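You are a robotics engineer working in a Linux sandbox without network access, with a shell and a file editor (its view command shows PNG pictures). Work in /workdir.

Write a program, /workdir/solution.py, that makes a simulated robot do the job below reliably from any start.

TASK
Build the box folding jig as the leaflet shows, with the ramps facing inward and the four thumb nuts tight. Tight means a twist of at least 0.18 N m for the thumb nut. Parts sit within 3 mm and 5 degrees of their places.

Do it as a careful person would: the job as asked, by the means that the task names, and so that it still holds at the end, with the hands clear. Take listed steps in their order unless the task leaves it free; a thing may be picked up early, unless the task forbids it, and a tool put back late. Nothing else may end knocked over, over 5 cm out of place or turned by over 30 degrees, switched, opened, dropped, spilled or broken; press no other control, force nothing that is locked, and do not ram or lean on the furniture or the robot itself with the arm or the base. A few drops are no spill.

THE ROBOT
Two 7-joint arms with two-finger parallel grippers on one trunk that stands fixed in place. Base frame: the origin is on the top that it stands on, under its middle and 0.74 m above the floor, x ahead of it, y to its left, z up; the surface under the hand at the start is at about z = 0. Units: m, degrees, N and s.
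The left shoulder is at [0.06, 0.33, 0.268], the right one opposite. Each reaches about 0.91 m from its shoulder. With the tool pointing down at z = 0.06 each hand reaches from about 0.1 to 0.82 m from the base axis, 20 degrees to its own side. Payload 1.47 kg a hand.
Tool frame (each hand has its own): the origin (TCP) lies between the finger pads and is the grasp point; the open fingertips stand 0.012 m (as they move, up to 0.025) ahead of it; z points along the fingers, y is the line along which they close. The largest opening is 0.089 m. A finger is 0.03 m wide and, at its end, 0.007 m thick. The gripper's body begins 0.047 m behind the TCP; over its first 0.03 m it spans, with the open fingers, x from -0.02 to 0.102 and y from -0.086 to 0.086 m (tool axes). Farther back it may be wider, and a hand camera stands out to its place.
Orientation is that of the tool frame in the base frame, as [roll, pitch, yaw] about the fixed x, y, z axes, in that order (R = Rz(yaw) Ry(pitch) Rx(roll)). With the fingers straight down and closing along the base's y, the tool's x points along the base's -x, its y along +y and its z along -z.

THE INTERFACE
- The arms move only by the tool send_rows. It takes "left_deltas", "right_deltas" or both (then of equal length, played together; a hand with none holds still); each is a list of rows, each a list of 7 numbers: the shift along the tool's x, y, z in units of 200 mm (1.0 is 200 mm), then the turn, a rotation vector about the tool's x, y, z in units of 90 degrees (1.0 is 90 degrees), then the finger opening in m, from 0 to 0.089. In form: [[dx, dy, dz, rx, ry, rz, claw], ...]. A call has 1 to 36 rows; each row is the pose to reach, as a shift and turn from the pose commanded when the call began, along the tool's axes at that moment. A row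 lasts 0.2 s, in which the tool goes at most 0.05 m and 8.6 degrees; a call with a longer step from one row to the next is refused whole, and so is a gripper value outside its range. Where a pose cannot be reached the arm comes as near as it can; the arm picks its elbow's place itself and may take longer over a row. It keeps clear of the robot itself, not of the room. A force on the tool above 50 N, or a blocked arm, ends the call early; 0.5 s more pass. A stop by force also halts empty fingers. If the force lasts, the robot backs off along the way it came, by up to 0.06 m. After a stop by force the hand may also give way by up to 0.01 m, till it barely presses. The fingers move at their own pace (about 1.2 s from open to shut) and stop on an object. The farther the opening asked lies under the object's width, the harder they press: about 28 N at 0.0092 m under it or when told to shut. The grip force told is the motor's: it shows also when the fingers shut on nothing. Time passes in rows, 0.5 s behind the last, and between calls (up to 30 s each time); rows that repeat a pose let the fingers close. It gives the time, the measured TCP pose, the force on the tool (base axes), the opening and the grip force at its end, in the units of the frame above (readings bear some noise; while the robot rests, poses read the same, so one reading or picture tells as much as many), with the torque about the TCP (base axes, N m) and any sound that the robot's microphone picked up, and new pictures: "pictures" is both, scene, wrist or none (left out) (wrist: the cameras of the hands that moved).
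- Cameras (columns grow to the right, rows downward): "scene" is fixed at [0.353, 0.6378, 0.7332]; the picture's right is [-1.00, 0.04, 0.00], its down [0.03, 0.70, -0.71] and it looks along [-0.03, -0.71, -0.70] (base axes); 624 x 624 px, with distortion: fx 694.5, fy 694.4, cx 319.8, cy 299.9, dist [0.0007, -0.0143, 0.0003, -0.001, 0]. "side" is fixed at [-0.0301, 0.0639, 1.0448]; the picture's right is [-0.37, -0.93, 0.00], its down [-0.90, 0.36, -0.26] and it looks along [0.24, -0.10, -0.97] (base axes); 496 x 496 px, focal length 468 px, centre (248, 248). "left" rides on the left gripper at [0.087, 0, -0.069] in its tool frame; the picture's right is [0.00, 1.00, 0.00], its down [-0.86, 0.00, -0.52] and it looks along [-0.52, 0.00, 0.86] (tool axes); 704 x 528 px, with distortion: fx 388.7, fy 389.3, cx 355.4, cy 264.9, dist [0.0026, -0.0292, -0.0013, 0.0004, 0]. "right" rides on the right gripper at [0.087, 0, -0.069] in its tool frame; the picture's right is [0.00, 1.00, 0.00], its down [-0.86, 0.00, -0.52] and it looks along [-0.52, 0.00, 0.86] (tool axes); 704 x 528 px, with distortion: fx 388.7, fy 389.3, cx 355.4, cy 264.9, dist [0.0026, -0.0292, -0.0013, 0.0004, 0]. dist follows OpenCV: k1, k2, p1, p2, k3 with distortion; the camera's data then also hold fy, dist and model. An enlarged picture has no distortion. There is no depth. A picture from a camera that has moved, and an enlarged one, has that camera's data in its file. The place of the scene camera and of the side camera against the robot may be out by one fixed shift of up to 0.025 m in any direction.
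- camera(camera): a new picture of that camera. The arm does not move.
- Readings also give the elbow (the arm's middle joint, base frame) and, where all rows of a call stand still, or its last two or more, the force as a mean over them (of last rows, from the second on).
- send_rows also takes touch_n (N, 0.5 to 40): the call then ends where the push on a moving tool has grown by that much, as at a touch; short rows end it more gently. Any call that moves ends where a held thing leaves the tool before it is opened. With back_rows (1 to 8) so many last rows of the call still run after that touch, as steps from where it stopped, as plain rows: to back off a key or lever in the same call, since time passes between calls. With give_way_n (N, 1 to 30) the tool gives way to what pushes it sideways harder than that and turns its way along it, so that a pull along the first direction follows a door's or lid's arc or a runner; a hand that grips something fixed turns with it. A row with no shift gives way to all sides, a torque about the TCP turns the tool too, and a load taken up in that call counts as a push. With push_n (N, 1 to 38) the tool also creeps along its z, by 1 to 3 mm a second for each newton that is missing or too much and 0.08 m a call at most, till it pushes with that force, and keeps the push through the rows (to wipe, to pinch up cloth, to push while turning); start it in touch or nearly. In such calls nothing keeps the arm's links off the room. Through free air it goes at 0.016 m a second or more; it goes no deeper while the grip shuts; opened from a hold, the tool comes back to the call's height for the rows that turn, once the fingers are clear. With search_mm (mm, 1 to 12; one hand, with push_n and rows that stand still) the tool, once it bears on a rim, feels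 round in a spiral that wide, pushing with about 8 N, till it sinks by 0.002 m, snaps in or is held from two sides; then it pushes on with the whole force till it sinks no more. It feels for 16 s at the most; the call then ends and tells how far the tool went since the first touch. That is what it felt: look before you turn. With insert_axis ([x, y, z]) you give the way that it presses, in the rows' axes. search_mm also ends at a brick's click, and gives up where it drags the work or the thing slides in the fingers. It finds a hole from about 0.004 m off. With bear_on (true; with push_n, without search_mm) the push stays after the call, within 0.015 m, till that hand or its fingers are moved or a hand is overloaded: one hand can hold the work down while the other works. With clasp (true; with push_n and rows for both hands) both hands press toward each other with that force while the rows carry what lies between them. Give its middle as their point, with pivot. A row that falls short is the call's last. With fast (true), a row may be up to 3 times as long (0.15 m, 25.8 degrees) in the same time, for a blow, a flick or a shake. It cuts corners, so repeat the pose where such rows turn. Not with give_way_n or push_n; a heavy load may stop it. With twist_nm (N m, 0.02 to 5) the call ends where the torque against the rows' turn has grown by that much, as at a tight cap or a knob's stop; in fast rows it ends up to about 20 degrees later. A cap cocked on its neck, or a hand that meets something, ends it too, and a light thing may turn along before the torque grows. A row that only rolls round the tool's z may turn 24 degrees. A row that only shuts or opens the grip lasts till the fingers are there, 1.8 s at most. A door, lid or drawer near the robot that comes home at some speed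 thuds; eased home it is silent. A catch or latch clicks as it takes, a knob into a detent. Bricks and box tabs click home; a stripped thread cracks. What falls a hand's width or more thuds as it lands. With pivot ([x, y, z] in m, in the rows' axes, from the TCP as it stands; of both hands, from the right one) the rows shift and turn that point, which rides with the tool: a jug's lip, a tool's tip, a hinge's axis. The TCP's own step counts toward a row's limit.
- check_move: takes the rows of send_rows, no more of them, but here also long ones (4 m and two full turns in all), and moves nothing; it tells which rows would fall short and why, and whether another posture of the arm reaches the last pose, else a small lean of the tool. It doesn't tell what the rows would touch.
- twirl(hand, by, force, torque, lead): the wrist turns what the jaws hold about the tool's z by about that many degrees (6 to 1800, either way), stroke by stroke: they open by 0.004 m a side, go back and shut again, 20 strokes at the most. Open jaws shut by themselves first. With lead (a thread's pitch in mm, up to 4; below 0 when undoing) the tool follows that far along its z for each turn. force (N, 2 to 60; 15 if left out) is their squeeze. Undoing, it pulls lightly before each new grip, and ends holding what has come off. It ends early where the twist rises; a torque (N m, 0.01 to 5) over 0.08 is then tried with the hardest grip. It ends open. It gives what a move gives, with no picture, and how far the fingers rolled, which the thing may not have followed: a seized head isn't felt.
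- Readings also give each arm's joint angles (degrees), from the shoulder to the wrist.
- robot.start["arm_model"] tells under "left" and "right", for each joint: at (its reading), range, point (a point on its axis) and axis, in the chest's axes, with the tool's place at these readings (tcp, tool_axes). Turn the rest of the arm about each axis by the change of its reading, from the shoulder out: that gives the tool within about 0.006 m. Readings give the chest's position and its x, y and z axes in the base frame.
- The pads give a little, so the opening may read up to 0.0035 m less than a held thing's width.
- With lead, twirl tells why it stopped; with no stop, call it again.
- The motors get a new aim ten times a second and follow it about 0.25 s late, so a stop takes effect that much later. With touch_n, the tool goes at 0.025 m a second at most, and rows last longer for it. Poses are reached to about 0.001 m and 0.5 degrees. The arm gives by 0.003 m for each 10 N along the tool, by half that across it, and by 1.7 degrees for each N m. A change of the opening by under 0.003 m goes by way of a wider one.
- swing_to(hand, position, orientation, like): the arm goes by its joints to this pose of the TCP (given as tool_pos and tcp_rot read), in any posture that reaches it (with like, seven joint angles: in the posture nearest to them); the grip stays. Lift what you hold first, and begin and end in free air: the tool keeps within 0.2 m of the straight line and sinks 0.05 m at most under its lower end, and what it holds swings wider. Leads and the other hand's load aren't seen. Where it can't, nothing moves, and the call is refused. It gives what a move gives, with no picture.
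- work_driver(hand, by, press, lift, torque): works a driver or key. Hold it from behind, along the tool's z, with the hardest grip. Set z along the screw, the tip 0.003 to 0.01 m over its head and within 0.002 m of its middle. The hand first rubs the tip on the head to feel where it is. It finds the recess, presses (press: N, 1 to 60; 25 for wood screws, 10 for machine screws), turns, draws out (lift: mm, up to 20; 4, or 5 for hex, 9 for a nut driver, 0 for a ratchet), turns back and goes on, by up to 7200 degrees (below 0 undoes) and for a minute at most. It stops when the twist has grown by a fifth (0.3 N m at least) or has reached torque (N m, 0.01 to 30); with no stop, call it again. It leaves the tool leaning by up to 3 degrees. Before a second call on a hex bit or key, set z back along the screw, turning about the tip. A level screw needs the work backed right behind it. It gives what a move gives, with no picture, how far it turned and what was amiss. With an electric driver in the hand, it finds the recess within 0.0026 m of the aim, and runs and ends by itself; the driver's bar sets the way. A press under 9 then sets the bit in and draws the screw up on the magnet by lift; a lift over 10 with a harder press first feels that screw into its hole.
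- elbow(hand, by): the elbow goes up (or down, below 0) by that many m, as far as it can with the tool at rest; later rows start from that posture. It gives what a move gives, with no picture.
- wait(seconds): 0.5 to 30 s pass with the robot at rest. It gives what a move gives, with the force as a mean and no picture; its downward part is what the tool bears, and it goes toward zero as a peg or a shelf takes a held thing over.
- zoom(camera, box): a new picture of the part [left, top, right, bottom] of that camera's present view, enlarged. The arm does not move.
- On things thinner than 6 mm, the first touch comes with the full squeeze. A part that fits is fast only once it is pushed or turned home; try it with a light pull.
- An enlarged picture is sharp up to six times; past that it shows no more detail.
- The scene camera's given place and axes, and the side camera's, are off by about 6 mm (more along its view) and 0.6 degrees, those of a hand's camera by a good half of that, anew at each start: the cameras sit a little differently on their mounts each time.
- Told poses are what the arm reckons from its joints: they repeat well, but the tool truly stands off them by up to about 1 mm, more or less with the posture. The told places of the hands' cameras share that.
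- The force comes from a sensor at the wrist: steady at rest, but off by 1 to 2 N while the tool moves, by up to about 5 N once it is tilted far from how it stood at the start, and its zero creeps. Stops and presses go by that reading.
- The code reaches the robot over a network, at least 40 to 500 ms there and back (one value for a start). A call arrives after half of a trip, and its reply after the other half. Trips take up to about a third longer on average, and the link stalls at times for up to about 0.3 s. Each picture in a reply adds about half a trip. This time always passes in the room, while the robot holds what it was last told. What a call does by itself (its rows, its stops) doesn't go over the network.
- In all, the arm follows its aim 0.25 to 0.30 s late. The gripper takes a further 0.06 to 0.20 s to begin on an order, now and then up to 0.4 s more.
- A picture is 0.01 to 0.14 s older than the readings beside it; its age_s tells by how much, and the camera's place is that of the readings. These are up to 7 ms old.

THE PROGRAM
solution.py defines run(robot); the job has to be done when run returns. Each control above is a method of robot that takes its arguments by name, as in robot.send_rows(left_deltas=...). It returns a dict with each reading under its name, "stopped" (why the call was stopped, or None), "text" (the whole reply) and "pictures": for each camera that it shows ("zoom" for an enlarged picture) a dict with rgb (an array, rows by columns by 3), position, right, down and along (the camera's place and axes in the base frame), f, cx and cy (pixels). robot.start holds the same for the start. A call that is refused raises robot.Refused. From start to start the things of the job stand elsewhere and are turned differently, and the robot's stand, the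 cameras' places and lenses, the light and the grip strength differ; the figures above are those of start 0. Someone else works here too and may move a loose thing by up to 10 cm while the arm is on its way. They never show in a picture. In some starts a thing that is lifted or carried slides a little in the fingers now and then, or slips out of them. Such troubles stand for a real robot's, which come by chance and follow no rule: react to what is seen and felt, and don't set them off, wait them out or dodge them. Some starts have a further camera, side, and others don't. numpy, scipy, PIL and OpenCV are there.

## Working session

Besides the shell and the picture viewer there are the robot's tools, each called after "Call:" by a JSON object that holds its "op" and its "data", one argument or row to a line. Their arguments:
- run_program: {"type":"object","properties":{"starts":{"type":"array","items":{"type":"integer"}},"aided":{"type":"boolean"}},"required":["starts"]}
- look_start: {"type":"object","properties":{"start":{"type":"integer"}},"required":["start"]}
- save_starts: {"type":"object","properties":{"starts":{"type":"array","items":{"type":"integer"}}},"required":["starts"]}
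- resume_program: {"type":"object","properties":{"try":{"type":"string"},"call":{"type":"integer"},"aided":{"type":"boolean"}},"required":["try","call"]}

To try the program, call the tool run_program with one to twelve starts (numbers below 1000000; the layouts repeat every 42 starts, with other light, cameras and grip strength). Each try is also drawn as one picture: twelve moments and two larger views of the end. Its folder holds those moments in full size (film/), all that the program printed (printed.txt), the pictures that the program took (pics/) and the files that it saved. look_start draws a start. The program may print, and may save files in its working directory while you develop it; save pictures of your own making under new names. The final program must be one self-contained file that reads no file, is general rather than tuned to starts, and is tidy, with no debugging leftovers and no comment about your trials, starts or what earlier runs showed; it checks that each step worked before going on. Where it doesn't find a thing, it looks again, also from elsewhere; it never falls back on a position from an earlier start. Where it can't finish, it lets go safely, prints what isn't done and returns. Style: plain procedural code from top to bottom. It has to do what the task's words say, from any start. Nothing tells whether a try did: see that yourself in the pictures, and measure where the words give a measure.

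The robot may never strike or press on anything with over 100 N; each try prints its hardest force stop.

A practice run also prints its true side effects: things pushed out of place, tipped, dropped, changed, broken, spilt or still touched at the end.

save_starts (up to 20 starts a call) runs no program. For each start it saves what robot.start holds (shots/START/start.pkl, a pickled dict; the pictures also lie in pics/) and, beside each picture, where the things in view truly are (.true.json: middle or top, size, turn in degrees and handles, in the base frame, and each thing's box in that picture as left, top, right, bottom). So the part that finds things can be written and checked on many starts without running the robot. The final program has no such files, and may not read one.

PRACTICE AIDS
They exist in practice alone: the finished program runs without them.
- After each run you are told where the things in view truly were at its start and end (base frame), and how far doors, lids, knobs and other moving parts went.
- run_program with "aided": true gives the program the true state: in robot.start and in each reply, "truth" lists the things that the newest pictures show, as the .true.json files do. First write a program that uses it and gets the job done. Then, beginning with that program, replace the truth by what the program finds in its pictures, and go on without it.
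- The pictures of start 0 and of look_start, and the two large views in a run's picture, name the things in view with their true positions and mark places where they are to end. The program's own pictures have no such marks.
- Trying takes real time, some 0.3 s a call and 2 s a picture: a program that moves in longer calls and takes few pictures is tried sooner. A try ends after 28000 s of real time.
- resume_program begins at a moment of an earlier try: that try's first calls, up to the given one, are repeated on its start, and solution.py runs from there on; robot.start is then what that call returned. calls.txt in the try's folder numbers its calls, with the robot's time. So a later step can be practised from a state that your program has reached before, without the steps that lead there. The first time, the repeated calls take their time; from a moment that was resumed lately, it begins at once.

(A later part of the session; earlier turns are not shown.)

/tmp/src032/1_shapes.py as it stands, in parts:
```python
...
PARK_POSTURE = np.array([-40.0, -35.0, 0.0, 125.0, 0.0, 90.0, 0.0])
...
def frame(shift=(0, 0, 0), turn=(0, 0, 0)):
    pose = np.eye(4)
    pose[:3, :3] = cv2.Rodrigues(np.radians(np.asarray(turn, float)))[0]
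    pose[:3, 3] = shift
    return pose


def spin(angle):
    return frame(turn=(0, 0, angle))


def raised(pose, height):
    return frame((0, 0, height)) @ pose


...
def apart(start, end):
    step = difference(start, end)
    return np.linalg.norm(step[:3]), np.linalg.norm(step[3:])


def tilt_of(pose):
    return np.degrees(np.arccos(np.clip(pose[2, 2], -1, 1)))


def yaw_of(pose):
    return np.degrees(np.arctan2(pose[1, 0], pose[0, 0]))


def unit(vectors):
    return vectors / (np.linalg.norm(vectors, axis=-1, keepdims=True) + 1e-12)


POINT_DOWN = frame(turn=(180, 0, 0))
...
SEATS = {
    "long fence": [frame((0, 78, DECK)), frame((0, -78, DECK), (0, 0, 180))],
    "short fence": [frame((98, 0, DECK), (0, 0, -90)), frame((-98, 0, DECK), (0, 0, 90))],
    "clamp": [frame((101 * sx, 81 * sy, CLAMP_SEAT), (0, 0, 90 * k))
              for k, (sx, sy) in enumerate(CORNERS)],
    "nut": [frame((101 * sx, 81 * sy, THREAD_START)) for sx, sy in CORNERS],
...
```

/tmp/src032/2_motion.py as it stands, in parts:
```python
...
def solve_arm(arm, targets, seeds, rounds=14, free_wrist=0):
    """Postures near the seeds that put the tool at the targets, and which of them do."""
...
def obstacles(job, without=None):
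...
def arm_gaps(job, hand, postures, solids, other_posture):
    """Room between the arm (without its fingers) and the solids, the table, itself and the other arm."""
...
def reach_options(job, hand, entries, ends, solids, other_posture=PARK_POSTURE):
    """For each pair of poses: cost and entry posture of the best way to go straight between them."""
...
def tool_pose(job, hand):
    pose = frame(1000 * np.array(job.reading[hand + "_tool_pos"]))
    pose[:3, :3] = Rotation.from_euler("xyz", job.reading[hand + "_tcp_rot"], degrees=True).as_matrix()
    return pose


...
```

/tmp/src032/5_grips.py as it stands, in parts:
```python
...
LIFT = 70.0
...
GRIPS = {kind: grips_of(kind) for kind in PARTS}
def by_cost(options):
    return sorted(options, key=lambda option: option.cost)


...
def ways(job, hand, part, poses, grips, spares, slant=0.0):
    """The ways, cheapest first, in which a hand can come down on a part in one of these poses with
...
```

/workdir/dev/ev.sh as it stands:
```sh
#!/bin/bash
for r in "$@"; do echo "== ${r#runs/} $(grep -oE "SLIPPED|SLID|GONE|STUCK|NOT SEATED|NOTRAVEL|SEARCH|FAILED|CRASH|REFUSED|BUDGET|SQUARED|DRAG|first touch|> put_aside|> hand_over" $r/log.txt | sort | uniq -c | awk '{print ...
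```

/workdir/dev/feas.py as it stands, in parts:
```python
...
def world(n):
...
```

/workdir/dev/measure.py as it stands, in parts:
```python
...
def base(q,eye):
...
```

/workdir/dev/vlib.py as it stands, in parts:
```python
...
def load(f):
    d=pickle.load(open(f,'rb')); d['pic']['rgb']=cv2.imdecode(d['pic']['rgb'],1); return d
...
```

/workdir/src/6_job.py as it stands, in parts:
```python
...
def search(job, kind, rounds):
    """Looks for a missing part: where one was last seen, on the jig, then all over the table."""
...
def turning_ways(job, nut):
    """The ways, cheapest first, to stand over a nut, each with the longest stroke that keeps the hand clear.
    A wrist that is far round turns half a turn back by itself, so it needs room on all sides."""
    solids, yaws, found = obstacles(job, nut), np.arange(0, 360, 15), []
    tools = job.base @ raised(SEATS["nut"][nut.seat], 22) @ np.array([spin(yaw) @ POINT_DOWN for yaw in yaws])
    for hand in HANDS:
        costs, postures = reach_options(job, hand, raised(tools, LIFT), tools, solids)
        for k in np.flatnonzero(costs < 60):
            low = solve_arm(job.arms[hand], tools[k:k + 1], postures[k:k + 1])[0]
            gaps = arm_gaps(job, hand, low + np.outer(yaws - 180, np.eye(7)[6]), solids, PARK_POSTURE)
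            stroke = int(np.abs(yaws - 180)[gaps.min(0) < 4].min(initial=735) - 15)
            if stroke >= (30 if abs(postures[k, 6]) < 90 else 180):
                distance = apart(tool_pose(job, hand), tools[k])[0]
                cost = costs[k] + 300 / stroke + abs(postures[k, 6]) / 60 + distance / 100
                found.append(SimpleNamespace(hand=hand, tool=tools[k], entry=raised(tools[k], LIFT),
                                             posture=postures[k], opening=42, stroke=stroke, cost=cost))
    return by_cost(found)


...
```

```bash
cd /workdir
dev/ev.sh runs/032_*; tail -42 runs/032_start130/log.txt | cut -c1-220; grep survey runs/032_start130/log.txt | cut -c1-200
```

```text
== 032_start126 >put_aside:1 SLID:2  END 1471
== 032_start128 REFUSED:1 firsttouch:1  END 1508
== 032_start129 FAILED:1 GONE:1  END 1462
== 032_start130 >put_aside:1 REFUSED:1 SLID:1 firsttouch:2  END 1384
== 032_start132  END 1473
== 032_start136 >put_aside:1 REFUSED:2 firsttouch:1  END 1631
== 032_start139 >put_aside:1 FAILED:1 GONE:1 REFUSED:1 firsttouch:1  END 1833
== 032_start140 >hand_over:1 >put_aside:2 SLID:1 firsttouch:1  END 1609
== 032_start142 >hand_over:1 >put_aside:2 REFUSED:1 SLID:1  END 1476
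== 032_start143 >put_aside:1 FAILED:1 GONE:1 REFUSED:3 SLID:2 firsttouch:1  END 1875
== 032_start146 FAILED:1 GONE:1 REFUSED:2 SEARCH:1  END 1521
== 032_start153 >put_aside:1 FAILED:1 GONE:1 REFUSED:1  END 1571
#332 send_ r t=1174.9 [160.3, -80.7, 86.7] [-179.9, 0.3, -126.9] F [0.1, 0.0, 0.1] Tz 0.0 w 42.0   [1314]
#333 twirl r t=1198.5 [159.9, -80.6, 86.9] [179.6, 0.1, 82.9] F [0.1, 0.1, 0.1] Tz 0.01 w 45.1  !['fingers rolled: 27.0', 'strokes: 2', 'stopped: the twist at the wrist rose to the torque asked for'] [1332]
#334 send_ r t=1200.4 [160.1, -80.8, 157.2] [179.6, 0.1, 82.9] F [0.3, 0.2, 0.0] Tz 0.01 w 42.5   [1333]
#335 camera right [0.9/1334]
  < fit base s0.81 [-0.7 -0.2 -0.1  0. ]
  < locate nu seat q0.83 [ 1.   0.2  0.9  0.6  0.6 -0. ]
  < locate cl seat q0.60 [ 1.4  0.   0.1  0.   0.1 -0.1]
> pick_up nu[ 431.6 -163.     7. ] y-0 t0 right cost 9.1 grip 1.5
#336 send_ r t=1208.1 [160.1, -80.7, 157.0] [179.6, 0.1, 82.9] F [0.2, 0.1, 0.0] Tz 0.0 w 45.1   [1342]
#337 swing r t=1211.8 [431.6, -164.5, 159.8] [180.0, 15.1, -105.1] F [0.2, 0.5, 0.1] Tz 0.0 w 45.1 q [17, -12, 2, 144, 20, 41, 110] off 2  [1344]
#338 swing r t=1213.1 [431.0, -164.6, 99.4] [179.9, 15.1, -105.0] F [0.2, 0.4, 0.0] Tz 0.0 w 45.1 q [18, -4, 2, 148, 26, 30, 104] off 1  [1345]
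#339 camera right [0.9/1346]
  < locate nu loose q0.84 [ 0.2 -1.3  1.3  0.3  0.2  0. ]
  < look_again nu[ 431.9 -163.6    7. ] y0 t0
#340 swing r t=1220.9 [433.6, -164.5, 100.0] [-179.9, 15.1, -59.9] F [0.5, 0.4, 0.1] Tz 0.02 w 45.1 q [17, 3, 1, 137, 21, 46, 62] off 0  [1358]
#341 send_ r t=1224.7 [432.9, -164.8, 30.2] [-179.9, 15.1, -60.0] F [0.3, 0.4, 0.1] Tz 0.02 w 45.1   [1359]
#342 send_ r t=1226.5 [432.9, -164.8, 30.1] [-179.9, 15.1, -60.0] F [0.4, 0.5, 0.0] Tz 0.02 w 28.8   [1361]
#343 send_ r t=1228.4 [433.1, -164.8, 100.7] [-179.9, 15.1, -60.0] F [0.4, 0.2, -0.6] Tz 0.01 w 28.8   [1362]
#344 camera right [1.0/1363]
  < hold q0.90 [-0.3 -0.8 -0.1] 0.5
> fit_in_place nu[ 432.9 -162.6   77.8] y-60 t1 in r
#345 swing r t=1231.8 [192.2, -282.2, 163.6] [-179.7, 14.4, 23.3] F [0.2, 0.1, -0.7] Tz -0.01 w 28.8 q [20, -58, 0, 168, 0, 84, -3] off 0  [1366]
#346 camera right [1.0/1367]
  < hold q0.90 [ 1.2 -0.4 -0.4] 0.3
  < fit base s0.87 [ 1.   0.1 -0.1 -0. ]
#347 send_ r t=1234.9 [190.1, -281.6, 112.1] [-179.6, 14.4, 23.3] F [0.0, 0.1, -0.6] Tz 0.0 w 28.8   [1370]
#348 camera right [0.9/1370]
  < hold q0.88 [ 0.3  0.1 -0.1] 0.1
  < fit base s0.85 [0.  0.  0.1 0. ]
#349 send_ r t=1237.9 [190.5, -281.5, 101.7] [-179.6, 14.4, 23.3] F [-0.4, 0.1, 0.5] Tz 0.0 w 28.8  !["stopped in row 6 (right hand): the force on the tool changed by as much as was asked; the commanded pose now lies on 
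#350 send_ r t=1240.5 [190.0, -281.4, 93.8] [-179.9, 14.9, 23.2] F [0.7, 0.2, 0.5] Tz 0.0 w 28.8  !['the right tool went since the first touch: [-0.0007, 0.0, -0.0076]', 'stopped in row 2 (right hand): it sank and bears 
  < sink_onto ok [ 0.   0.1 -0.1]
#351 camera right [1.2/1378]
  < hold q0.89 [ 0.2  0.2 -0.2] 0.2
#352 send_ r t=1242.9 [190.0, -281.4, 93.7] [-179.9, 14.9, 23.2] F [0.0, 0.2, 0.0] Tz 0.0 w 36.3   [1381]
#353 send_ r t=1244.8 [189.5, -281.4, 163.0] [-179.9, 14.9, 23.2] F [0.2, -0.1, -0.1] Tz -0.02 w 36.3   [1382]
#354 camera right [0.9/1382]
  < fit base s0.88 [-0.1 -0.  -0.1 -0. ]
  < locate nu seat q0.88 [ 0.4 -0.1  0.7  0.3  0.7 -0. ]
> tighten nu[ 189.4 -280.5   70.9] y23 t0 seat1
#355 swing r t=1247.9 [284.3, -519.1, 369.5] [-179.8, -0.1, -37.6] F [0.2, 0.4, -0.2] Tz -0.01 w 36.3 q [-40, -35, 0, 125, 0, 90, -2] off 0  [1384]
END 1384
  < survey base [ 254.8 -168.9    0. ] 98.5 [array([-2.7,  1.1, -1.2,  0.2,  0. , -0.2]), array([ 2.6, -1.2, -1.7,  0.2, -0. ,  0.5])]sh[191.1  38.8  27.8] y-28 t5 q0.79; sh[345.4  89.3  30. ] y86 t0 
```

```bash
cd /workdir && cat dev/vlib.py dev/feas.py; ls runs | grep -E "start4$"; for r in runs/*_start4; do echo $r; grep -A8 "> tighten nu\[ 1[89]" $r/log.txt 2>/dev/null| grep -E "tighten|swing|twirl|send" | cut -c1-260 | head -8; done
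```

```text
import sys,pickle,glob,json,time,types,cv2,numpy as np
np.set_printoptions(precision=2,suppress=True,linewidth=200)
S=types.ModuleType('S'); exec(compile(''.join(open(f).read() for f in sorted(glob.glob('/workdir/src/*.py'))),'ALL','exec'),S.__dict__)
KIND={'jig base':'base','long fence':'long fence','short fence':'short fence','corner clamp':'clamp','thumb nut':'nut','jig leaflet':'leaflet','clamp board':'board','fence board':'board'}
def load(f):
    d=pickle.load(open(f,'rb')); d['pic']['rgb']=cv2.imdecode(d['pic']['rgb'],1); return d
class Rob:
    def camera(s,camera): return {'pictures':{camera:s.pic}}
def job_of(d):
    job=types.SimpleNamespace(**d['job']); job.robot=Rob(); job.calls=0
    if not job.casts: job.casts={h:[] for h in S.HANDS}
    if hasattr(job,'walls'): job.corner=[job.walls[0][0].min(0)[0],job.walls[1][0].min(0)[1],0] if job.walls else [690,610,0]
    for a in job.arms.values(): a.side=np.sign(a.axes[0,2])
    return job
def view_of(job,d):
    job.reading=d['job']['reading']; job.robot.pic=d['pic']; v=S.take_view(job,d['args']['camera']); v.truth=d['truth']; return v
def run_views(folder):
    ds=[load(f) for f in sorted(glob.glob(folder+'/v*.pkl'))]; job=job_of(ds[0]); vs=[view_of(job,d) for d in ds]
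    T={}
    for d in ds:
        for t in d['truth'] or []: T[t['name'],tuple(t.get('centre',()))]=t
    return job,vs,[t for t in T.values() if t['name'] in KIND]
def tpose(t):
    k=KIND[t['name']]; P=S.frame(np.array(t['centre'])*1000,(0,0,t['yaw']))
    return P@S.frame(-S.SHAPES[k].middle)
def draw(job,v,things,scale=1,screens=[]):
    im=cv2.resize(v.rgb.clip(0,255).astype(np.uint8),None,fx=scale,fy=scale,interpolation=cv2.INTER_CUBIC if scale>1 else cv2.INTER_AREA)
    for k,P in things:
        e=S.visible_edges(job,v,k,P,screens)
        if len(e):
            for u in (S.project(job,v,S.apply(P,e[:,:3]))[0]+.5)*scale-.5: cv2.circle(im,(int(u[0]*16),int(u[1]*16)),10,(0,255,0),-1,cv2.LINE_AA,4)
    return im
def mont(ims,cols,out):
    ims=list(ims)
    while len(ims)%cols: ims.append(np.zeros_like(ims[0]))
    cv2.imwrite(out,np.vstack([np.hstack(ims[i:i+cols]) for i in range(0,len(ims),cols)])[...,::-1])
def shot_views(n):
    r=Rob(); r.start=pickle.load(open(f'/workdir/shots/{n}/start.pkl','rb')); job=S.begin(r); vs=[]; T={}
    for h in S.HANDS: r.pic=r.start['pictures'][h]; vs.append(S.take_view(job,h))
    for f in glob.glob(f'/workdir/shots/{n}/pics/*.true.json'):
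        for t in json.load(open(f))['things']: T[t['name'],tuple(t.get('centre',()))]=t
    return job,vs,[t for t in T.values() if t['name'] in KIND]
_tp=tpose
def tpose(t):
    if t['name']=='jig leaflet': return S.frame([t['centre'][0]*1000,t['centre'][1]*1000,0],(0,0,t['yaw']+90))@S.frame((-99.3,0,0))
    return _tp(t)@S.spin(90*('board' in t['name']))
import sys; sys.path.insert(0,'/workdir/dev'); from vlib import *
def world(n):
    r=Rob(); r.start=pickle.load(open(f'/workdir/shots/{n}/start.pkl','rb')); job=S.begin(r); T={}
    for f in glob.glob(f'/workdir/shots/{n}/pics/*.true.json'):
        for t in json.load(open(f))['things']:
            if t['name'] in KIND: T[t['name'],tuple(t['centre'])]=t
    T=list(T.values()); job.corner=[692 if n in(13,17,34,35) else 742,670,0]
    for t in T:
        k=KIND[t['name']]
        if k=='base': job.base=tpose(t)
        if k=='leaflet': job.leaflet=S.placed(S.SHAPES[k].solids,tpose(t))
        if k=='board': job.boards+=S.placed(S.SHAPES[k].solids,tpose(t))
    for t in T:
        k=KIND[t['name']]
        if k in S.PARTS:
            P=tpose(t); c=np.array(t['centre'])*1000
            if t['tilt']>80: P=S.frame(c,(0,0,t['yaw']))@S.frame(turn=(90,0,0))@S.frame(-S.SHAPES[k].middle)
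            if t['tilt']%90>1:
                c2=S.tipped_poses(job,k,P)
                if c2: P=min(c2,key=lambda Q:abs(S.tilt_of(Q)-t['tilt']))
            else: P=S.levelled(job,k,P)
            job.parts.append(types.SimpleNamespace(kind=k,pose=P,hand=None,seat=None,tight=False,misses=0,quality=.8,views=[],tilt=t['tilt']))
    for h in S.HANDS: job.reading[h+'_joint angles']=S.PARK_POSTURE
    return job
if __name__=='__main__':
  for n in eval(sys.argv[1]):
    job=world(n); t0=time.time(); out=[]
    for k in S.PARTS:
        todo=S.loose_parts(job,[k])
        for p in todo+todo:
            if p.seat is not None: continue
            w=S.best_pick(job,p,S.seat_poses(job,k)); m=S.middle_of(k,p.pose).round().astype(int)
            if w is None: out.append('NOPICK %s %s t%d'%(k,m,p.tilt)); continue
            put=S.ways(job,w.hand,p,S.seat_poses(job,k),[w.grip],(7,)); note=''
            if not put:
                put=sorted(sum((S.ways(job,h,p,S.seat_poses(job,k),S.GRIPS[k],(7,)) for h in S.HANDS),[]),key=lambda w:w.cost); note='indirect' if put else 'NOSEAT %s'%S.seat_poses(job,k)[0][:2,3].round()
            if w.cost>11 or note: out.append('%s %s t%d %s c%.0f g%.0f %s'%(k[:2],m[:2],p.tilt,w.hand[0],w.cost,w.grip.cost,note))
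            p.seat=S.free_seats(job,k)[put[0].index if put else 0]; p.pose=S.SEATS[k][p.seat]
    print(n,len(job.parts),'%.0fs'%(time.time()-t0),'; '.join(out),flush=True)
010_start4
011_start4
015_start4
016_start4
runs/010_start4
runs/011_start4
runs/015_start4
runs/016_start4
> tighten nu[ 190.3 -282.5   70.9] y-126 t0 seat1
#416 send_ r t=1334.7 [190.2, -283.2, 156.0] [-179.9, -0.1, 54.2] F [0.0, 0.4, -0.2] Tz 0.03 w 88.5   [1412]
#418 send_ r t=1337.4 [190.2, -283.1, 156.0] [-179.9, -0.2, 54.1] F [0.0, 0.4, -0.2] Tz 0.03 w 41.7   [1415]
#419 send_ r t=1341.5 [190.6, -283.0, 85.9] [-179.9, -0.1, 54.1] F [0.1, 0.3, -0.1] Tz 0.03 w 41.7   [1418]
#420 twirl r t=1349.4 [190.4, -283.5, 85.5] [-179.9, -0.2, -51.1] F [0.0, 0.3, -0.1] Tz 0.03 w 44.7  !['fingers rolled: 105.0', 'strokes: 2'] [1434]
#421 send_ r t=1353.5 [190.4, -281.7, 85.7] [-179.7, 0.1, 54.1] F [0.0, 0.3, -0.4] Tz 0.03 w 41.7   [1437]
#422 twirl r t=1361.6 [190.8, -284.2, 85.4] [-180.0, 0.2, -51.2] F [0.2, 0.4, -0.2] Tz 0.02 w 44.1  !['fingers rolled: 105.0', 'strokes: 2'] [1453]
```

```bash
cd /workdir && cat > /tmp/k.py <<'E'
import os; os.environ['OMP_NUM_THREADS']=os.environ['OPENBLAS_NUM_THREADS']='1'
import sys; sys.path.insert(0,'/workdir/dev'); from vlib import *
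from types import SimpleNamespace
np.set_printoptions(precision=0,suppress=True,linewidth=200)
job=SimpleNamespace(**pickle.load(open('runs/032_start130/v0354.pkl','rb'))['job'])
nut=[p for p in job.parts if p.kind=='nut' and p.seat==1][0]
solids,yaws=S.obstacles(job,nut),np.arange(0,360,15)
tools=job.base@S.raised(S.SEATS['nut'][nut.seat],22)@np.array([S.spin(y)@S.POINT_DOWN for y in yaws])
for hand in S.HANDS:
    c,p=S.reach_options(job,hand,S.raised(tools,70),tools,solids); print(hand,c)
    for k in np.flatnonzero(c<60)[:4]:
        low=S.solve_arm(job.arms[hand],tools[k:k+1],p[k:k+1])[0]
        g=S.arm_gaps(job,hand,low+np.outer(yaws-180,np.eye(7)[6]),solids,S.PARK_POSTURE); print(p[k],low); print(g.min(0), g.argmin(0))
E
python3 /tmp/k.py
```

```text
left [inf inf inf inf inf inf inf inf inf inf inf inf inf inf inf inf inf inf inf inf inf inf inf inf]
right [inf inf inf inf inf inf inf inf inf inf inf inf inf inf inf inf inf 10. 10. 10. 10. 11. inf inf]
[  77.  -42.  -33.  160.  155.  -60. -109.] [[  79.  -31.  -40.  166.  150.  -43. -107.]]
[-21.   0.   9.   3.   0.   1.   8.   9.   9.   9.   9.   9.   9.   9.   9.   3.   0.   2.   8.   9. -15. -34. -44. -38.] [2 2 3 2 2 2 2 3 3 3 3 3 3 3 3 2 2 2 2 2 2 2 2 2]
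[  79.  -44.  -34.  160.  154.  -61. -122.] [[  82.  -33.  -42.  167.  148.  -44. -120.]]
[-38. -21.   0.   9.   3.   0.   2.   8.   9.   9.   9.   9.   9.   9.   9.   9.   3.   0.   2.   8.   9. -15. -34. -44.] [2 2 2 3 2 2 2 2 3 3 3 3 3 3 3 3 2 2 2 2 2 2 2 2]
[  81.  -45.  -35.  161.  153.  -61. -134.] [[  84.  -34.  -43.  167.  147.  -44. -132.]]
[-44. -38. -21.   0.   9.   3.   0.   2.   8.   9.   9.   9.   9.   9.   9.   9.   9.   3.   0.   2.   8.   9. -15. -34.] [2 2 2 2 3 2 2 2 2 3 3 3 3 3 3 3 3 2 2 2 2 2 2 2]
[  89.  -50.  -38.  162.  148.  -65. -141.] [[  92.  -40.  -48.  168.  141.  -48. -138.]]
[-34. -44. -38. -21.   0.   9.   3.   0.   2.   8.   9.   9.   9.   9.   9.   9.   9.   9.   3.   0.   2.   8.   9. -15.] [2 2 2 2 2 3 2 2 2 2 3 3 3 3 3 3 3 3 2 2 2 2 2 2]
```

```bash
cd /workdir && grep -B3 -A3 "> tighten nu\[ 190" runs/016_start4/log.txt | cut -c1-200 | head -3; grep -B40 "> tighten nu\[ 190" runs/016_start4/log.txt | grep swing | tail -2 | cut -c1-200; grep -A70 "> tighten nu\[ 190" runs/016_start4/log.txt | grep twirl | cut -c1-220 | tail -4; cat >> /tmp/k.py <<'E'
arm=job.arms['right']; print(arm.low,arm.high); np.set_printoptions(precision=1)
for lean in (0,2,4,6,8):
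  for h in (0,30,70):
    m=tools[0][:3,3]; out=S.unit(np.r_[m[:2]-(60,-330),0])
    T=np.array([S.frame(m+(0,0,h),lean*np.cross((0,0,1),out))@S.spin(20)@S.POINT_DOWN])
    q,ok=S.solve_arm(arm,T,[[20,-58,0,165,0,84,0]],30)
    print(lean,h,q[0],ok,S.arm_gaps(job,'right',q,solids,S.PARK_POSTURE).ravel())
E
python3 /tmp/k.py | tail -16
```

```text
#415 camera right [1.2/1410]
  < fit base s0.85 [-0.1  0.3 -0.1  0. ]
  < locate nu seat q0.86 [ 0.  -0.2  0.4 -0.2 -0.8 -0. ]
#398 swing r t=1303.5 [301.7, -304.3, 168.7] [172.7, -21.5, 23.3] F [-0.3, 0.1, -0.6] Tz 0.01 w 30.0 q [70, -46, -32, 161, 131, -51, -131] off 0  [1353]
#399 swing r t=1305.2 [192.4, -282.7, 163.1] [-179.6, -0.1, 53.7] F [-0.3, 0.3, -0.6] Tz 0.02 w 30.0 q [90, -51, -39, 160, 148, -67, -157] off 4  [1355]
#454 twirl r t=1559.1 [190.3, -282.5, 85.5] [179.9, -0.3, -51.1] F [0.0, 0.3, -0.3] Tz 0.02 w 44.4  !['fingers rolled: 105.0', 'strokes: 2'] [1748]
#456 twirl r t=1571.0 [190.4, -283.6, 85.6] [-179.9, 0.2, -51.3] F [0.0, 0.3, -0.2] Tz 0.02 w 45.3  !['fingers rolled: 105.0', 'strokes: 2'] [1762]
#458 twirl r t=1583.5 [190.4, -283.7, 85.7] [179.9, 0.1, -51.2] F [-0.4, 0.3, -0.3] Tz 0.03 w 44.4  !['fingers rolled: 105.0', 'strokes: 2'] [1777]
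#460 twirl r t=1603.6 [189.5, -282.7, 85.4] [180.0, -0.1, -42.9] F [-0.1, 0.2, -0.2] Tz 0.02 w 45.6  !['fingers rolled: 63.0', 'strokes: 3', 'stopped: the twist at the wrist rose to the torque asked for'] [1800]
[-172. -113. -172.    0. -172.  -92. -172.] [172. 115. 172. 178. 172. 175. 172.]
0 0 [ -33.2 -113.    64.7  178.    63.3  115.7  -52.2] [False] [ 19.5  91.4  33.  -54.2 255.8]
0 30 [ -32.7 -113.    52.7  178.    53.   114.6  -51.1] [False] [ 27.9 103.3  28.7 -32.7 259.8]
0 70 [ 12.9 -83.9   7.7 178.    7.6  85.9  -6.8] [ True] [ 36.8 201.1  29.8   9.7 378.6]
2 0 [ -32.9 -113.    65.7  178.    63.3  116.2  -52.3] [False] [ 19.9  90.5  33.  -55.3 257. ]
2 30 [ -31.6 -110.2   53.3  177.7   52.3  112.8  -50.2] [ True] [ 29.8 116.3  30.5 -31.9 258.8]
2 70 [ 20.4 -79.4   0.5 176.9   0.4  84.5   0.4] [ True] [ 40.  201.   33.   18.3 387.1]
4 0 [ -32.6 -113.    66.7  178.    63.3  116.8  -52.4] [False] [ 20.2  89.5  33.  -56.3 258.2]
4 30 [-23.4 -96.5  49.  177.9  46.4 100.8 -42.3] [ True] [ 40.  160.9  33.  -22.7 281.6]
4 70 [ 20.4 -75.6   0.5 175.8   0.4  83.8   0.5] [ True] [ 40.  200.9  33.   21.7 385.5]
6 0 [ -31.7 -110.6   67.   178.    62.6  115.1  -51.7] [ True] [ 21.4 100.5  33.  -55.9 256.5]
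6 30 [-15.3 -84.2  42.2 178.   38.6  90.6 -33.8] [ True] [ 40.  158.4  33.  -13.8 314.4]
6 70 [ 20.4 -71.9   0.5 174.6   0.4  83.4   0.5] [ True] [ 40.  198.4  33.   25.2 384. ]
8 0 [-26.3 -93.8  62.  177.9  56.4 100.4 -45.2] [ True] [ 40.  125.   33.  -45.2 255.3]
8 30 [ -5.2 -73.   31.5 178.   27.8  82.  -23.4] [ True] [ 40.  155.   33.   -4.7 352.8]
8 70 [ 20.4 -68.4   0.5 173.4   0.4  83.    0.5] [ True] [ 40.  195.   33.   28.7 382.7]
```

```bash
cd /workdir; python3 - <<'E'
import glob,re,pickle,numpy as np,os
rows=[]
for r in sorted(glob.glob('runs/01[6-9]_*')+glob.glob('runs/02*')+glob.glob('runs/032*')):
    if not os.path.exists(r+'/log.txt'): continue
    L=open(r+'/log.txt').read().split('\n'); q={}; seen=False
    for l in L:
        if l.startswith('> tighten'): seen=False
        m=re.match(r'#(\d+) (\w+) (\w) t=([\d.]+) (\[.*?\]) (\[.*?\])',l)
        if not m: continue
        yaw=eval(m[6])[2]; t=float(m[4])
        mq=re.search(r' q (\[.*?\])',l)
        if mq: q[m[3]]=(eval(mq[1]),yaw)
        if m[2]=='twirl' and not seen and m[3] in q:
            seen=True; Q,y0=q[m[3]]; ro=re.search(r"rolled: ([-\d.]+)', 'strokes: (\d+)",l)
            if ro and float(ro[1])<400: rows.append((m[3],Q[6],round((py-y0+180)%360-180),float(ro[1]),int(ro[2]),round((yaw-py+180)%360-180),round(t-pt,1),r[5:],Q[4:6],eval(m[5])[:2]))
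        py,pt=yaw,t
for x in sorted(rows): print(*x)
E
```

```text
l -84 0 75.0 2 -75 7.3 022_start10 [159, -57] [156.2, 220.2]
l -82 0 75.0 2 -75 7.6 032_start136 [159, -57] [154.4, 220.8]
l -4 0 10.0 2 -27 13.5 025_start39 [0, 65] [266.2, -270.3]
l -4 0 82.0 3 -88 14.9 026_start39 [-1, 66] [266.5, -270.3]
r -157 0 105.0 2 -105 7.9 016_start4 [148, -67] [190.4, -283.5]
r -87 0 120.0 3 0 16.5 028_start57 [138, -71] [232.2, -339.9]
r -84 0 75.0 2 -14 14.5 022_start13 [159, -55] [217.3, -321.0]
r -84 0 75.0 2 -14 14.8 028_start101 [159, -56] [216.9, -322.1]
r -84 0 75.0 2 -14 15.1 022_start17 [160, -56] [217.1, -320.9]
r -83 0 75.0 2 -14 14.6 032_start143 [159, -56] [216.7, -321.2]
r -83 0 75.0 2 -14 15.0 032_start139 [159, -56] [217.0, -321.0]
r -82 0 75.0 2 -14 15.0 022_start23 [160, -56] [164.4, -214.4]
r 1 0 -90.0 3 89 16.0 024_start39 [0, 63] [267.0, -270.3]
r 1 0 -30.0 1 30 5.8 026_start39 [0, 64] [266.3, -270.4]
r 1 0 -16.0 2 15 13.3 025_start39 [0, 63] [266.6, -270.0]
r 1 0 83.0 3 -88 14.9 024_start39 [0, 64] [267.0, -270.0]
```

```bash
cd /workdir && grep twirl runs/032_start130/calls.txt | head -3 | cut -c1-200; python3 - <<'E'
import glob,re,pickle,numpy as np,os
rows=[]
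for r in sorted(glob.glob('runs/01[2-9]_*')+glob.glob('runs/02*')+glob.glob('runs/032*')):
    if not os.path.exists(r+'/log.txt'): continue
    L=open(r+'/log.txt').read().split('\n'); q={}; seen=False
    for l in L:
        if l.startswith('> tighten'): seen=False
        m=re.match(r'#(\d+) (\w+) (\w) t=([\d.]+) (\[.*?\]) (\[.*?\])',l)
        if not m: continue
        yaw=eval(m[6])[2]; t=float(m[4])
        mq=re.search(r' q (\[.*?\])',l)
        if mq: q[m[3]]=(eval(mq[1]),yaw)
        if m[2]=='twirl' and not seen and m[3] in q:
            seen=True; Q,y0=q[m[3]]; ro=re.search(r"rolled: ([-\d.]+)', 'strokes: (\d+)",l)
            if ro and abs((py-y0+180)%360-180)<2: rows.append((m[3],Q[6],float(ro[1]),int(ro[2]),round((yaw-py+180)%360-180),round(t-pt),Q[4]))
        py,pt=yaw,t
last=None
for x in sorted(rows):
    if last is None or x[0]!=last[0] or x[1]-last[1]>12 or x[2]!=last[2]: print(*x); last=x
E
```

```text
263 603.5 s twirl
265 656.4 s twirl
267 709.0 s twirl
l -84 75.0 2 -75 7 159
l -65 720.0 6 0 52 -1
l -45 720.0 6 0 52 0
l -7 720.0 5 179 43 1
l -4 10.0 2 -27 14 0
l -4 82.0 3 -88 15 -1
l -4 720.0 5 180 42 -1
l 9 720.0 5 -180 42 0
l 59 720.0 5 180 43 -2
l 126 720.0 5 -180 43 2
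l 146 720.0 5 180 43 -10
r -157 105.0 2 -105 8 148
r -100 720.0 5 180 42 -1
r -87 120.0 3 0 16 138
r -84 75.0 2 -14 14 159
r -10 720.0 6 0 52 0
r 1 -90.0 3 89 16 0
r 1 -30.0 1 30 6 0
r 1 -16.0 2 15 13 0
r 1 83.0 3 -88 15 0
r 1 720.0 5 180 43 1
r 14 720.0 5 180 43 1
r 37 720.0 6 0 51 1
r 108 720.0 6 -1 52 2
r 121 720.0 5 0 51 4
r 143 720.0 5 0 51 -6
```

```bash
cd /workdir && python3 - <<'E'
import sys; sys.path.insert(0,'dev'); from ed import *
sub('''            if stroke >= (30 if abs(postures[k, 6]) < 90 else 180):''','''            if stroke >= (30 if postures[k, 6] * arm.axes[6] @ arm.tool[:3, 2] < 90 else 180):''')
sub('''        costs, postures = reach_options(job, hand, raised(tools, LIFT), tools, solids)
        for k in np.flatnonzero(costs < 60):
            low = solve_arm(job.arms[hand], tools''','''        arm = job.arms[hand]
        costs, postures = reach_options(job, hand, raised(tools, LIFT), tools, solids)
        for k in np.flatnonzero(costs < 60):
            low = solve_arm(arm, tools''')
sub("A wrist that is far round turns half a turn back by itself, so it needs room on all sides.","A wrist that is near the end of its turn goes half a turn back by itself, so it needs room on all sides.")
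E
cat > /tmp/k2.py <<'E'
import os; os.environ['OMP_NUM_THREADS']=os.environ['OPENBLAS_NUM_THREADS']='1'
import sys; sys.path.insert(0,'/workdir/dev'); from vlib import *
from types import SimpleNamespace
W=[]
for f in glob.glob('dev/w/*.pkl'):
    j=pickle.load(open(f,'rb')); j=SimpleNamespace(**j) if isinstance(j,dict) else j
    for s,P in enumerate(S.SEATS['nut']):
        m=(j.base@P)[:2,3]
        for c in ((60,-330),(60,330),(0,0)): W.append((np.linalg.norm(m-c),f,s,c,j))
W.sort(key=lambda w:w[0])
if sys.argv[1]=='0': print(len({w[1] for w in W}),[(round(w[0]),w[1][6:-4],w[3][1]) for w in W[:22]]); print([W[0][4].arms[h].axes[6]@W[0][4].arms[h].tool[:3,2] for h in S.HANDS])
for d,f,s,c,j in W[:12][int(sys.argv[1])::2]:
    base=j.base; m=(base@S.SEATS['nut'][s])[:2,3]; u=S.unit(c-m); out=[]
    for h in S.HANDS: j.reading[h+'_joint angles']=S.PARK_POSTURE
    j.parts=[SimpleNamespace(kind=k,seat=i,pose=P,hand=None) for k in S.PARTS for i,P in enumerate(S.SEATS[k])]
    nut=[p for p in j.parts if p.kind=='nut' and p.seat==s][0]
    for sh in (-4,-2,0,2,4,6,9,12):
        j.base=S.frame((*(u*sh),0))@base; w=S.turning_ways(j,nut)
        out.append('%d:%s'%(sh,'%s%d/%d(%d)'%(w[0].hand[0],w[0].stroke,w[0].posture[6],len(w)) if w else '--'))
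    j.base=base; print(round(d),f[6:-4],m.round(),' '.join(out),flush=True)
E
python3 /tmp/k2.py 0 > /tmp/j0.txt 2>&1 & python3 /tmp/k2.py 1 > /tmp/j1.txt 2>&1; wait; cat /tmp/j0.txt /tmp/j1.txt
```

```text
24 [(157, '17', -330), (157, '23', -330), (158, '13', -330), (187, '23', 0), (202, '19', -330), (206, '30', -330), (209, '9', 0), (210, '25', -330), (212, '11', -330), (215, '39', -330), (216, '31', -330), (229, '7', 330), (229, '36', 330), (229, '24', 330), (229, '14', 0), (229, '1', 330), (230, '16', 330), (230, '28', 330), (230, '29', 330), (232, '3', 0), (233, '19', 0), (239, '14', 0)]
[np.float64(-0.9999999999989994), np.float64(0.9999999999980667)]
157 17 [ 217. -321.] -4:r135/-134(11) -2:r135/-134(11) 0:r135/-133(11) 2:r135/-133(11) 4:r135/-132(11) 6:r135/-132(11) 9:r135/-131(10) 12:r135/-130(8)
158 13 [ 217. -320.] -4:r135/-135(11) -2:r135/-134(11) 0:r135/-134(11) 2:r135/-133(11) 4:r135/-133(11) 6:r135/-132(11) 9:r135/-131(10) 12:r135/-131(9)
202 19 [ 225. -214.] -4:l720/-18(43) -2:l720/-18(43) 0:l720/-18(43) 2:l720/-18(43) 4:l720/-17(43) 6:l720/-17(42) 9:l720/73(37) 12:l720/74(33)
209 9 [193.  81.] -4:l720/2(48) -2:l720/2(48) 0:l720/3(48) 2:l720/3(48) 4:l720/3(48) 6:l720/4(48) 9:l720/4(48) 12:l720/5(48)
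212 11 [ 268. -372.] -4:r720/3(24) -2:r720/3(24) 0:r720/3(24) 2:r720/3(24) 4:r720/-4(22) 6:r720/-4(24) 9:r720/-4(24) 12:r720/-4(24)
216 31 [ 267. -270.] -4:r720/1(45) -2:r720/1(45) 0:r720/1(45) 2:r720/1(44) 4:r720/1(44) 6:r720/1(44) 9:l720/-1(44) 12:l720/-1(44)
157 23 [ 169. -217.] -4:r135/-134(12) -2:r135/-133(12) 0:r135/-133(12) 2:r135/-132(12) 4:r135/-132(12) 6:r135/-131(12) 9:r135/-130(11) 12:r120/-130(9)
187 23 [179. -55.] -4:l720/-5(48) -2:l720/-5(48) 0:l720/-5(48) 2:l720/-5(48) 4:l720/-4(48) 6:l720/-4(48) 9:l720/-4(48) 12:l720/10(48)
206 30 [ 266. -320.] -4:l720/-4(45) -2:l720/-4(39) 0:l720/-4(44) 2:l720/-3(44) 4:l720/0(44) 6:l720/1(44) 9:l720/1(43) 12:l720/1(42)
210 25 [ 266. -371.] -4:r720/3(24) -2:r720/3(24) 0:r720/3(24) 2:r720/-4(20) 4:r720/-4(24) 6:r720/-4(24) 9:r720/-4(24) 12:r720/-3(24)
215 39 [ 267. -271.] -4:l720/-4(45) -2:l720/-4(45) 0:l720/-4(44) 2:l720/-3(44) 4:l720/-1(44) 6:l720/-1(44) 9:l720/-1(44) 12:l720/-1(43)
229 7 [266. 230.] -4:l720/-4(46) -2:l720/-4(45) 0:l720/-4(45) 2:l720/-4(45) 4:l720/-4(45) 6:l720/-4(45) 9:l720/-4(45) 12:l720/-4(44)
```

```bash
cd /workdir && cat dev/worlds.py; cat > /tmp/k2.py <<'E'
import os; os.environ['OMP_NUM_THREADS']=os.environ['OPENBLAS_NUM_THREADS']='1'
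import sys; sys.path.insert(0,'/workdir/dev'); from vlib import *
from feas import world
from types import SimpleNamespace
rng=np.random.default_rng(0)
for n in list(range(42))[int(sys.argv[1])::2]:
    j=world(n); base=j.base; out=[]
    if not j.leaflet: out.append('noleaflet')
    allp=[SimpleNamespace(kind=k,seat=i,pose=P,hand=None) for k in S.PARTS for i,P in enumerate(S.SEATS[k])]
    for s in range(4):
        j.parts=allp; nut=allp[8+s]; res=[]
        for sh in [(0,0)]+[(5*np.cos(a),5*np.sin(a)) for a in np.arange(6)*np.pi/3]:
            j.base=S.frame((*sh,0))@base; w=S.turning_ways(j,nut); res.append(w[0].stroke if w else 0)
            if len(w)>20 and res[0]==720: break
        if min(res)<720: out.append('%s %s'%((base@nut.pose)[:2,3].round(),res))
    if out: print(n,*out,flush=True)
E
python3 /tmp/k2.py 0 > /tmp/j0.txt 2>&1 & python3 /tmp/k2.py 1 > /tmp/j1.txt 2>&1; wait; cat /tmp/j0.txt /tmp/j1.txt
```

```text
import sys,os; sys.path.insert(0,'/workdir/dev'); from vlib import *
os.makedirs('/workdir/dev/w',exist_ok=True)
for r in sorted(glob.glob('/workdir/runs/0[2-9][0-9]_start*'),reverse=True):
    n=int(r.split('start')[1])%42
    if os.path.exists(f'/workdir/dev/w/{n}.pkl'): continue
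    for f in sorted(glob.glob(r+'/v*.pkl'))[10:24]:
        d=load(f)
        if len(d['job']['parts'])==12 and all(p.seat is None and not p.hand for p in d['job']['parts']):
            job=job_of(d); job.robot=None
            for h in S.HANDS: job.reading[h+'_joint angles']=S.PARK_POSTURE
            pickle.dump(job,open(f'/workdir/dev/w/{n}.pkl','wb')); break
print(sorted(int(os.path.basename(f)[:-4]) for f in glob.glob('/workdir/dev/w/*.pkl')))
4 [ 189. -281.] [60, 75, 75, 60, 0, 0, 60]
10 [155. 220.] [75, 75, 75, 0, 0, 75, 75]
34 [ 203. -377.] [135, 135, 135, 135, 135, 135, 135] [ 166. -219.] [135, 135, 135, 135, 135, 135, 135]
13 [ 217. -321.] [135, 135, 135, 135, 135, 135, 135]
15 [ 233. -340.] [120, 135, 135, 105, 90, 105, 135]
17 [ 217. -321.] [135, 135, 135, 135, 135, 135, 135]
23 [ 169. -217.] [135, 135, 135, 135, 135, 135, 135]
35 [ 217. -321.] [135, 135, 135, 135, 135, 135, 135]
```

```bash
cd /workdir && python3 dev/worlds.py; cat > /tmp/k3.py <<'E'
import os; os.environ['OMP_NUM_THREADS']=os.environ['OPENBLAS_NUM_THREADS']='1'
import sys; sys.path.insert(0,'/workdir/dev'); from vlib import *
from feas import world
from types import SimpleNamespace
np.set_printoptions(precision=0)
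for n,hand in ((4,'right'),(10,'left')):
    job=world(n); base=job.base; c=np.array((60,330 if hand=='left' else -330))
    job.parts=[SimpleNamespace(kind=k,seat=i,pose=P,hand=None) for k in S.PARTS for i,P in enumerate(S.SEATS[k])]
    nut=min(job.parts[8:],key=lambda p:np.linalg.norm((base@p.pose)[:2,3]-c)); u=S.unit(c-(base@nut.pose)[:2,3])
    for sh in (0,4,8,12):
        job.base=S.frame((*(u*sh),0))@base
        solids,yaws=S.obstacles(job,nut),np.arange(0,360,15)
        tools=job.base@S.raised(S.SEATS['nut'][nut.seat],22)@np.array([S.spin(y)@S.POINT_DOWN for y in yaws])
        cs,p=S.reach_options(job,hand,S.raised(tools,70),tools,solids); ks=np.flatnonzero(cs<60); print(n,sh,cs[ks],p[ks,6])
        for k in ks[:1]:
            low=S.solve_arm(job.arms[hand],tools[k:k+1],p[k:k+1])[0]
            g=S.arm_gaps(job,hand,low+np.outer(yaws-180,np.eye(7)[6]),solids,S.PARK_POSTURE); print('  ',p[k],low[0],g.min(0).astype(int), ''.join(map(str,g.argmin(0))))
E
python3 /tmp/k3.py
```

```text
[0, 1, 2, 3, 4, 5, 6, 7, 8, 9, 10, 11, 12, 13, 14, 15, 16, 17, 18, 19, 20, 21, 23, 24, 25, 26, 27, 28, 29, 30, 31, 33, 36, 38, 39, 40, 41]
4 0 [10. 10. 10. 10. 11.] [-108. -121. -134. -141. -159.]
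   [  77.  -43.  -33.  160.  155.  -60. -108.] [  79.  -32.  -40.  167.  150.  -43. -107.] [-21   0   7   2   0   0   7   7   7   7   7   7   7   7   7   2   0   0   7   7 -15 -34 -44 -38] 223222233333333222232222
4 4 [] []
4 8 [] []
4 12 [] []
10 0 [10. 10. 10.  9.  9.  9.  9.  9. 10. 10. 10.] [ 105.  159. -148. -155. -141. -132. -119. -107.  -94.  -82.   -1.]
   [105. -41. -34. 159. 155. -59. 105.] [108. -30. -42. 165. 150. -42. 106.] [ 14   7   6   9  15   6 -15 -32 -37 -28  -9  12  14   7   6   9  14  14  14  14  14  14  14  14] 222232222222222233333333
10 4 [11. 10. 10. 10. 10. 10. 11.] [-148. -154. -141. -131. -118. -106.  -93.]
   [ 136.  -64.  -45.  164.  139.  -76. -148.] [ 137.  -58.  -57.  171.  127.  -63. -143.] [  3 -19 -36 -41 -32 -12   6   6   3   2   5   6   6   6   6   6   6   6   6   6   3   2   5   6] 222222332223333333332223
10 8 [11. 10. 10. 10. 11.] [-153. -140. -130. -117. -105.]
   [ 116.  -49.  -38.  162.  149.  -64. -153.] [ 119.  -39.  -47.  168.  142.  -48. -150.] [-22 -39 -45 -35 -16   6   6   0  -1   1   6   6   6   6   6   6   6   7   6   0  -1   1   7   0] 222222222233333333222232
10 12 [] []
```

```bash
cd /workdir && python3 - <<'E'
import sys; sys.path.insert(0,'dev'); from ed import *
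fn('turning_ways','''def turning_ways(job, nut):
    """The ways, cheapest first, to stand over a nut, each with the longest stroke that keeps the hand clear.
    Close to its arm's column the hand may have to lean away a little. A wrist that is near the end of
    its turn goes half a turn back by itself, so it needs room on all sides."""
    solids, yaws, found = obstacles(job, nut), np.arange(0, 360, 15), []
    seat = (job.base @ SEATS["nut"][nut.seat])[:3, 3]
    uprights = np.array([frame((0, 0, 22), (0, 0, yaw_of(job.base) + yaw)) @ POINT_DOWN for yaw in yaws])
    for (hand, arm), lean in product(job.arms.items(), (0, 2.5)):
        tools = frame(seat, lean * unit(np.cross((0, 0, 1), seat - arm.points[0]))) @ uprights
        costs, postures = reach_options(job, hand, raised(tools, LIFT), tools, solids)
        for k in np.flatnonzero(costs < 60):
            low = solve_arm(arm, tools[k:k + 1], postures[k:k + 1])[0]
            gaps = arm_gaps(job, hand, low + np.outer(yaws - 180, np.eye(7)[6]), solids, PARK_POSTURE)
            stroke = int(np.abs(yaws - 180)[gaps.min(0) < 4].min(initial=735) - 15)
            wrist = postures[k, 6] * arm.axes[6] @ arm.tool[:3, 2]
            if stroke >= (30 if wrist < 90 else 180):
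                distance = apart(tool_pose(job, hand), tools[k])[0]
                cost = costs[k] + 300 / stroke + abs(wrist) / 60 + distance / 100 + 4 * lean
                found.append(SimpleNamespace(hand=hand, tool=tools[k], entry=raised(tools[k], LIFT),
                                             posture=postures[k], opening=42, stroke=stroke, cost=cost))
    return by_cost(found)
''')
E
cat > /tmp/k3.py <<'E'
import os; os.environ['OMP_NUM_THREADS']=os.environ['OPENBLAS_NUM_THREADS']='1'
import sys; sys.path.insert(0,'/workdir/dev'); from vlib import *
from feas import world
from types import SimpleNamespace
np.set_printoptions(precision=0)
for n,hand in ((4,'right'),(10,'left'),(13,'right'),(34,'right'),(15,'right'),(23,'right'))[int(sys.argv[1])::2]:
    job=world(n); base=job.base; c=np.array((60,330 if hand=='left' else -330))
    allp=[SimpleNamespace(kind=k,seat=i,pose=P,hand=None) for k in S.PARTS for i,P in enumerate(S.SEATS[k])]
    nut=min(allp[8:],key=lambda p:np.linalg.norm((base@p.pose)[:2,3]-c)); u=S.unit(c-(base@nut.pose)[:2,3])
    for sh in (0,4,8,12,16):
        job.base=S.frame((*(u*sh),0))@base; job.parts=allp
        w=S.turning_ways(job,nut); o=[]
        if sh in(0,8):
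          for i,p in enumerate(allp):
            if i>=8 and p is not nut: continue
            job.parts=allp[:i+1]
            ws=[x for h in S.HANDS for x in S.ways(job,h,p,[job.base@p.pose],[g for g in S.GRIPS[p.kind] if g.upright],(7,))]; o.append('%d/%d'%(min([x.cost for x in ws],default=99),len(ws)))
        print(n,sh,len(w),w and '%s st%d q7 %d tilt %.1f c%.0f'%(w[0].hand,w[0].stroke,w[0].posture[6],180-S.tilt_of(w[0].tool),w[0].cost),*o,flush=True)
E
python3 /tmp/k3.py 0 > /tmp/j0.txt 2>&1 & python3 /tmp/k3.py 1 > /tmp/j1.txt 2>&1; wait; cat /tmp/j0.txt /tmp/j1.txt
```

```text
4 0 12 right st60 q7 -134 tilt 0.0 c23 3/89 0/130 0/156 1/98 1/8 11/4 0/8 0/8 4/71
4 4 5 right st60 q7 -134 tilt 2.5 c32
4 8 3 right st45 q7 -121 tilt 2.5 c34 3/72 0/130 0/154 1/90 1/8 99/0 0/8 0/8 4/106
4 12 1 right st45 q7 -132 tilt 2.5 c35
4 16 0 []
13 0 22 right st135 q7 -134 tilt 0.0 c17 0/119 2/109 1/75 0/156 0/4 0/8 1/8 8/4 3/109
13 4 22 right st135 q7 -133 tilt 0.0 c17
13 8 22 right st135 q7 -132 tilt 0.0 c18 0/120 3/99 1/78 0/156 0/8 0/8 1/8 8/4 3/95
13 12 18 right st135 q7 -131 tilt 0.0 c18
13 16 14 right st60 q7 -130 tilt 0.0 c22
15 0 25 right st120 q7 -86 tilt 0.0 c15 0/115 2/120 1/72 0/148 0/4 0/8 1/8 8/4 2/136
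15 4 24 right st105 q7 -71 tilt 0.0 c15
15 8 24 right st135 q7 -130 tilt 0.0 c16 0/117 2/107 1/72 0/148 0/4 0/8 1/8 8/4 2/125
15 12 24 right st135 q7 -129 tilt 0.0 c16
15 16 24 right st135 q7 -127 tilt 0.0 c16
10 0 8 left st75 q7 -82 tilt 0.0 c19 0/132 0/94 2/95 0/148 1/8 1/8 0/8 10/4 3/77
10 4 2 left st75 q7 -86 tilt 2.5 c29
10 8 0 [] 0/138 0/91 2/89 0/148 1/8 1/8 0/8 99/0 4/68
10 12 0 []
10 16 0 []
34 0 22 right st135 q7 -136 tilt 0.0 c17 1/53 0/100 11/12 0/127 8/2 0/4 0/8 8/2 3/106
34 4 20 right st135 q7 -135 tilt 0.0 c17
34 8 15 right st75 q7 -134 tilt 0.0 c20 1/55 0/98 11/6 0/127 9/2 0/4 0/8 8/2 3/82
34 12 12 right st60 q7 -133 tilt 0.0 c22
34 16 8 right st60 q7 -132 tilt 0.0 c22
23 0 24 right st135 q7 -133 tilt 0.0 c17 0/132 0/98 0/146 1/104 1/8 1/8 9/4 0/8 3/119
23 4 24 right st135 q7 -132 tilt 0.0 c17
23 8 24 right st135 q7 -131 tilt 0.0 c17 0/132 0/98 0/146 1/102 1/8 1/8 10/4 0/8 3/93
23 12 20 right st120 q7 -130 tilt 0.0 c18
23 16 15 right st60 q7 -129 tilt 0.0 c21
```

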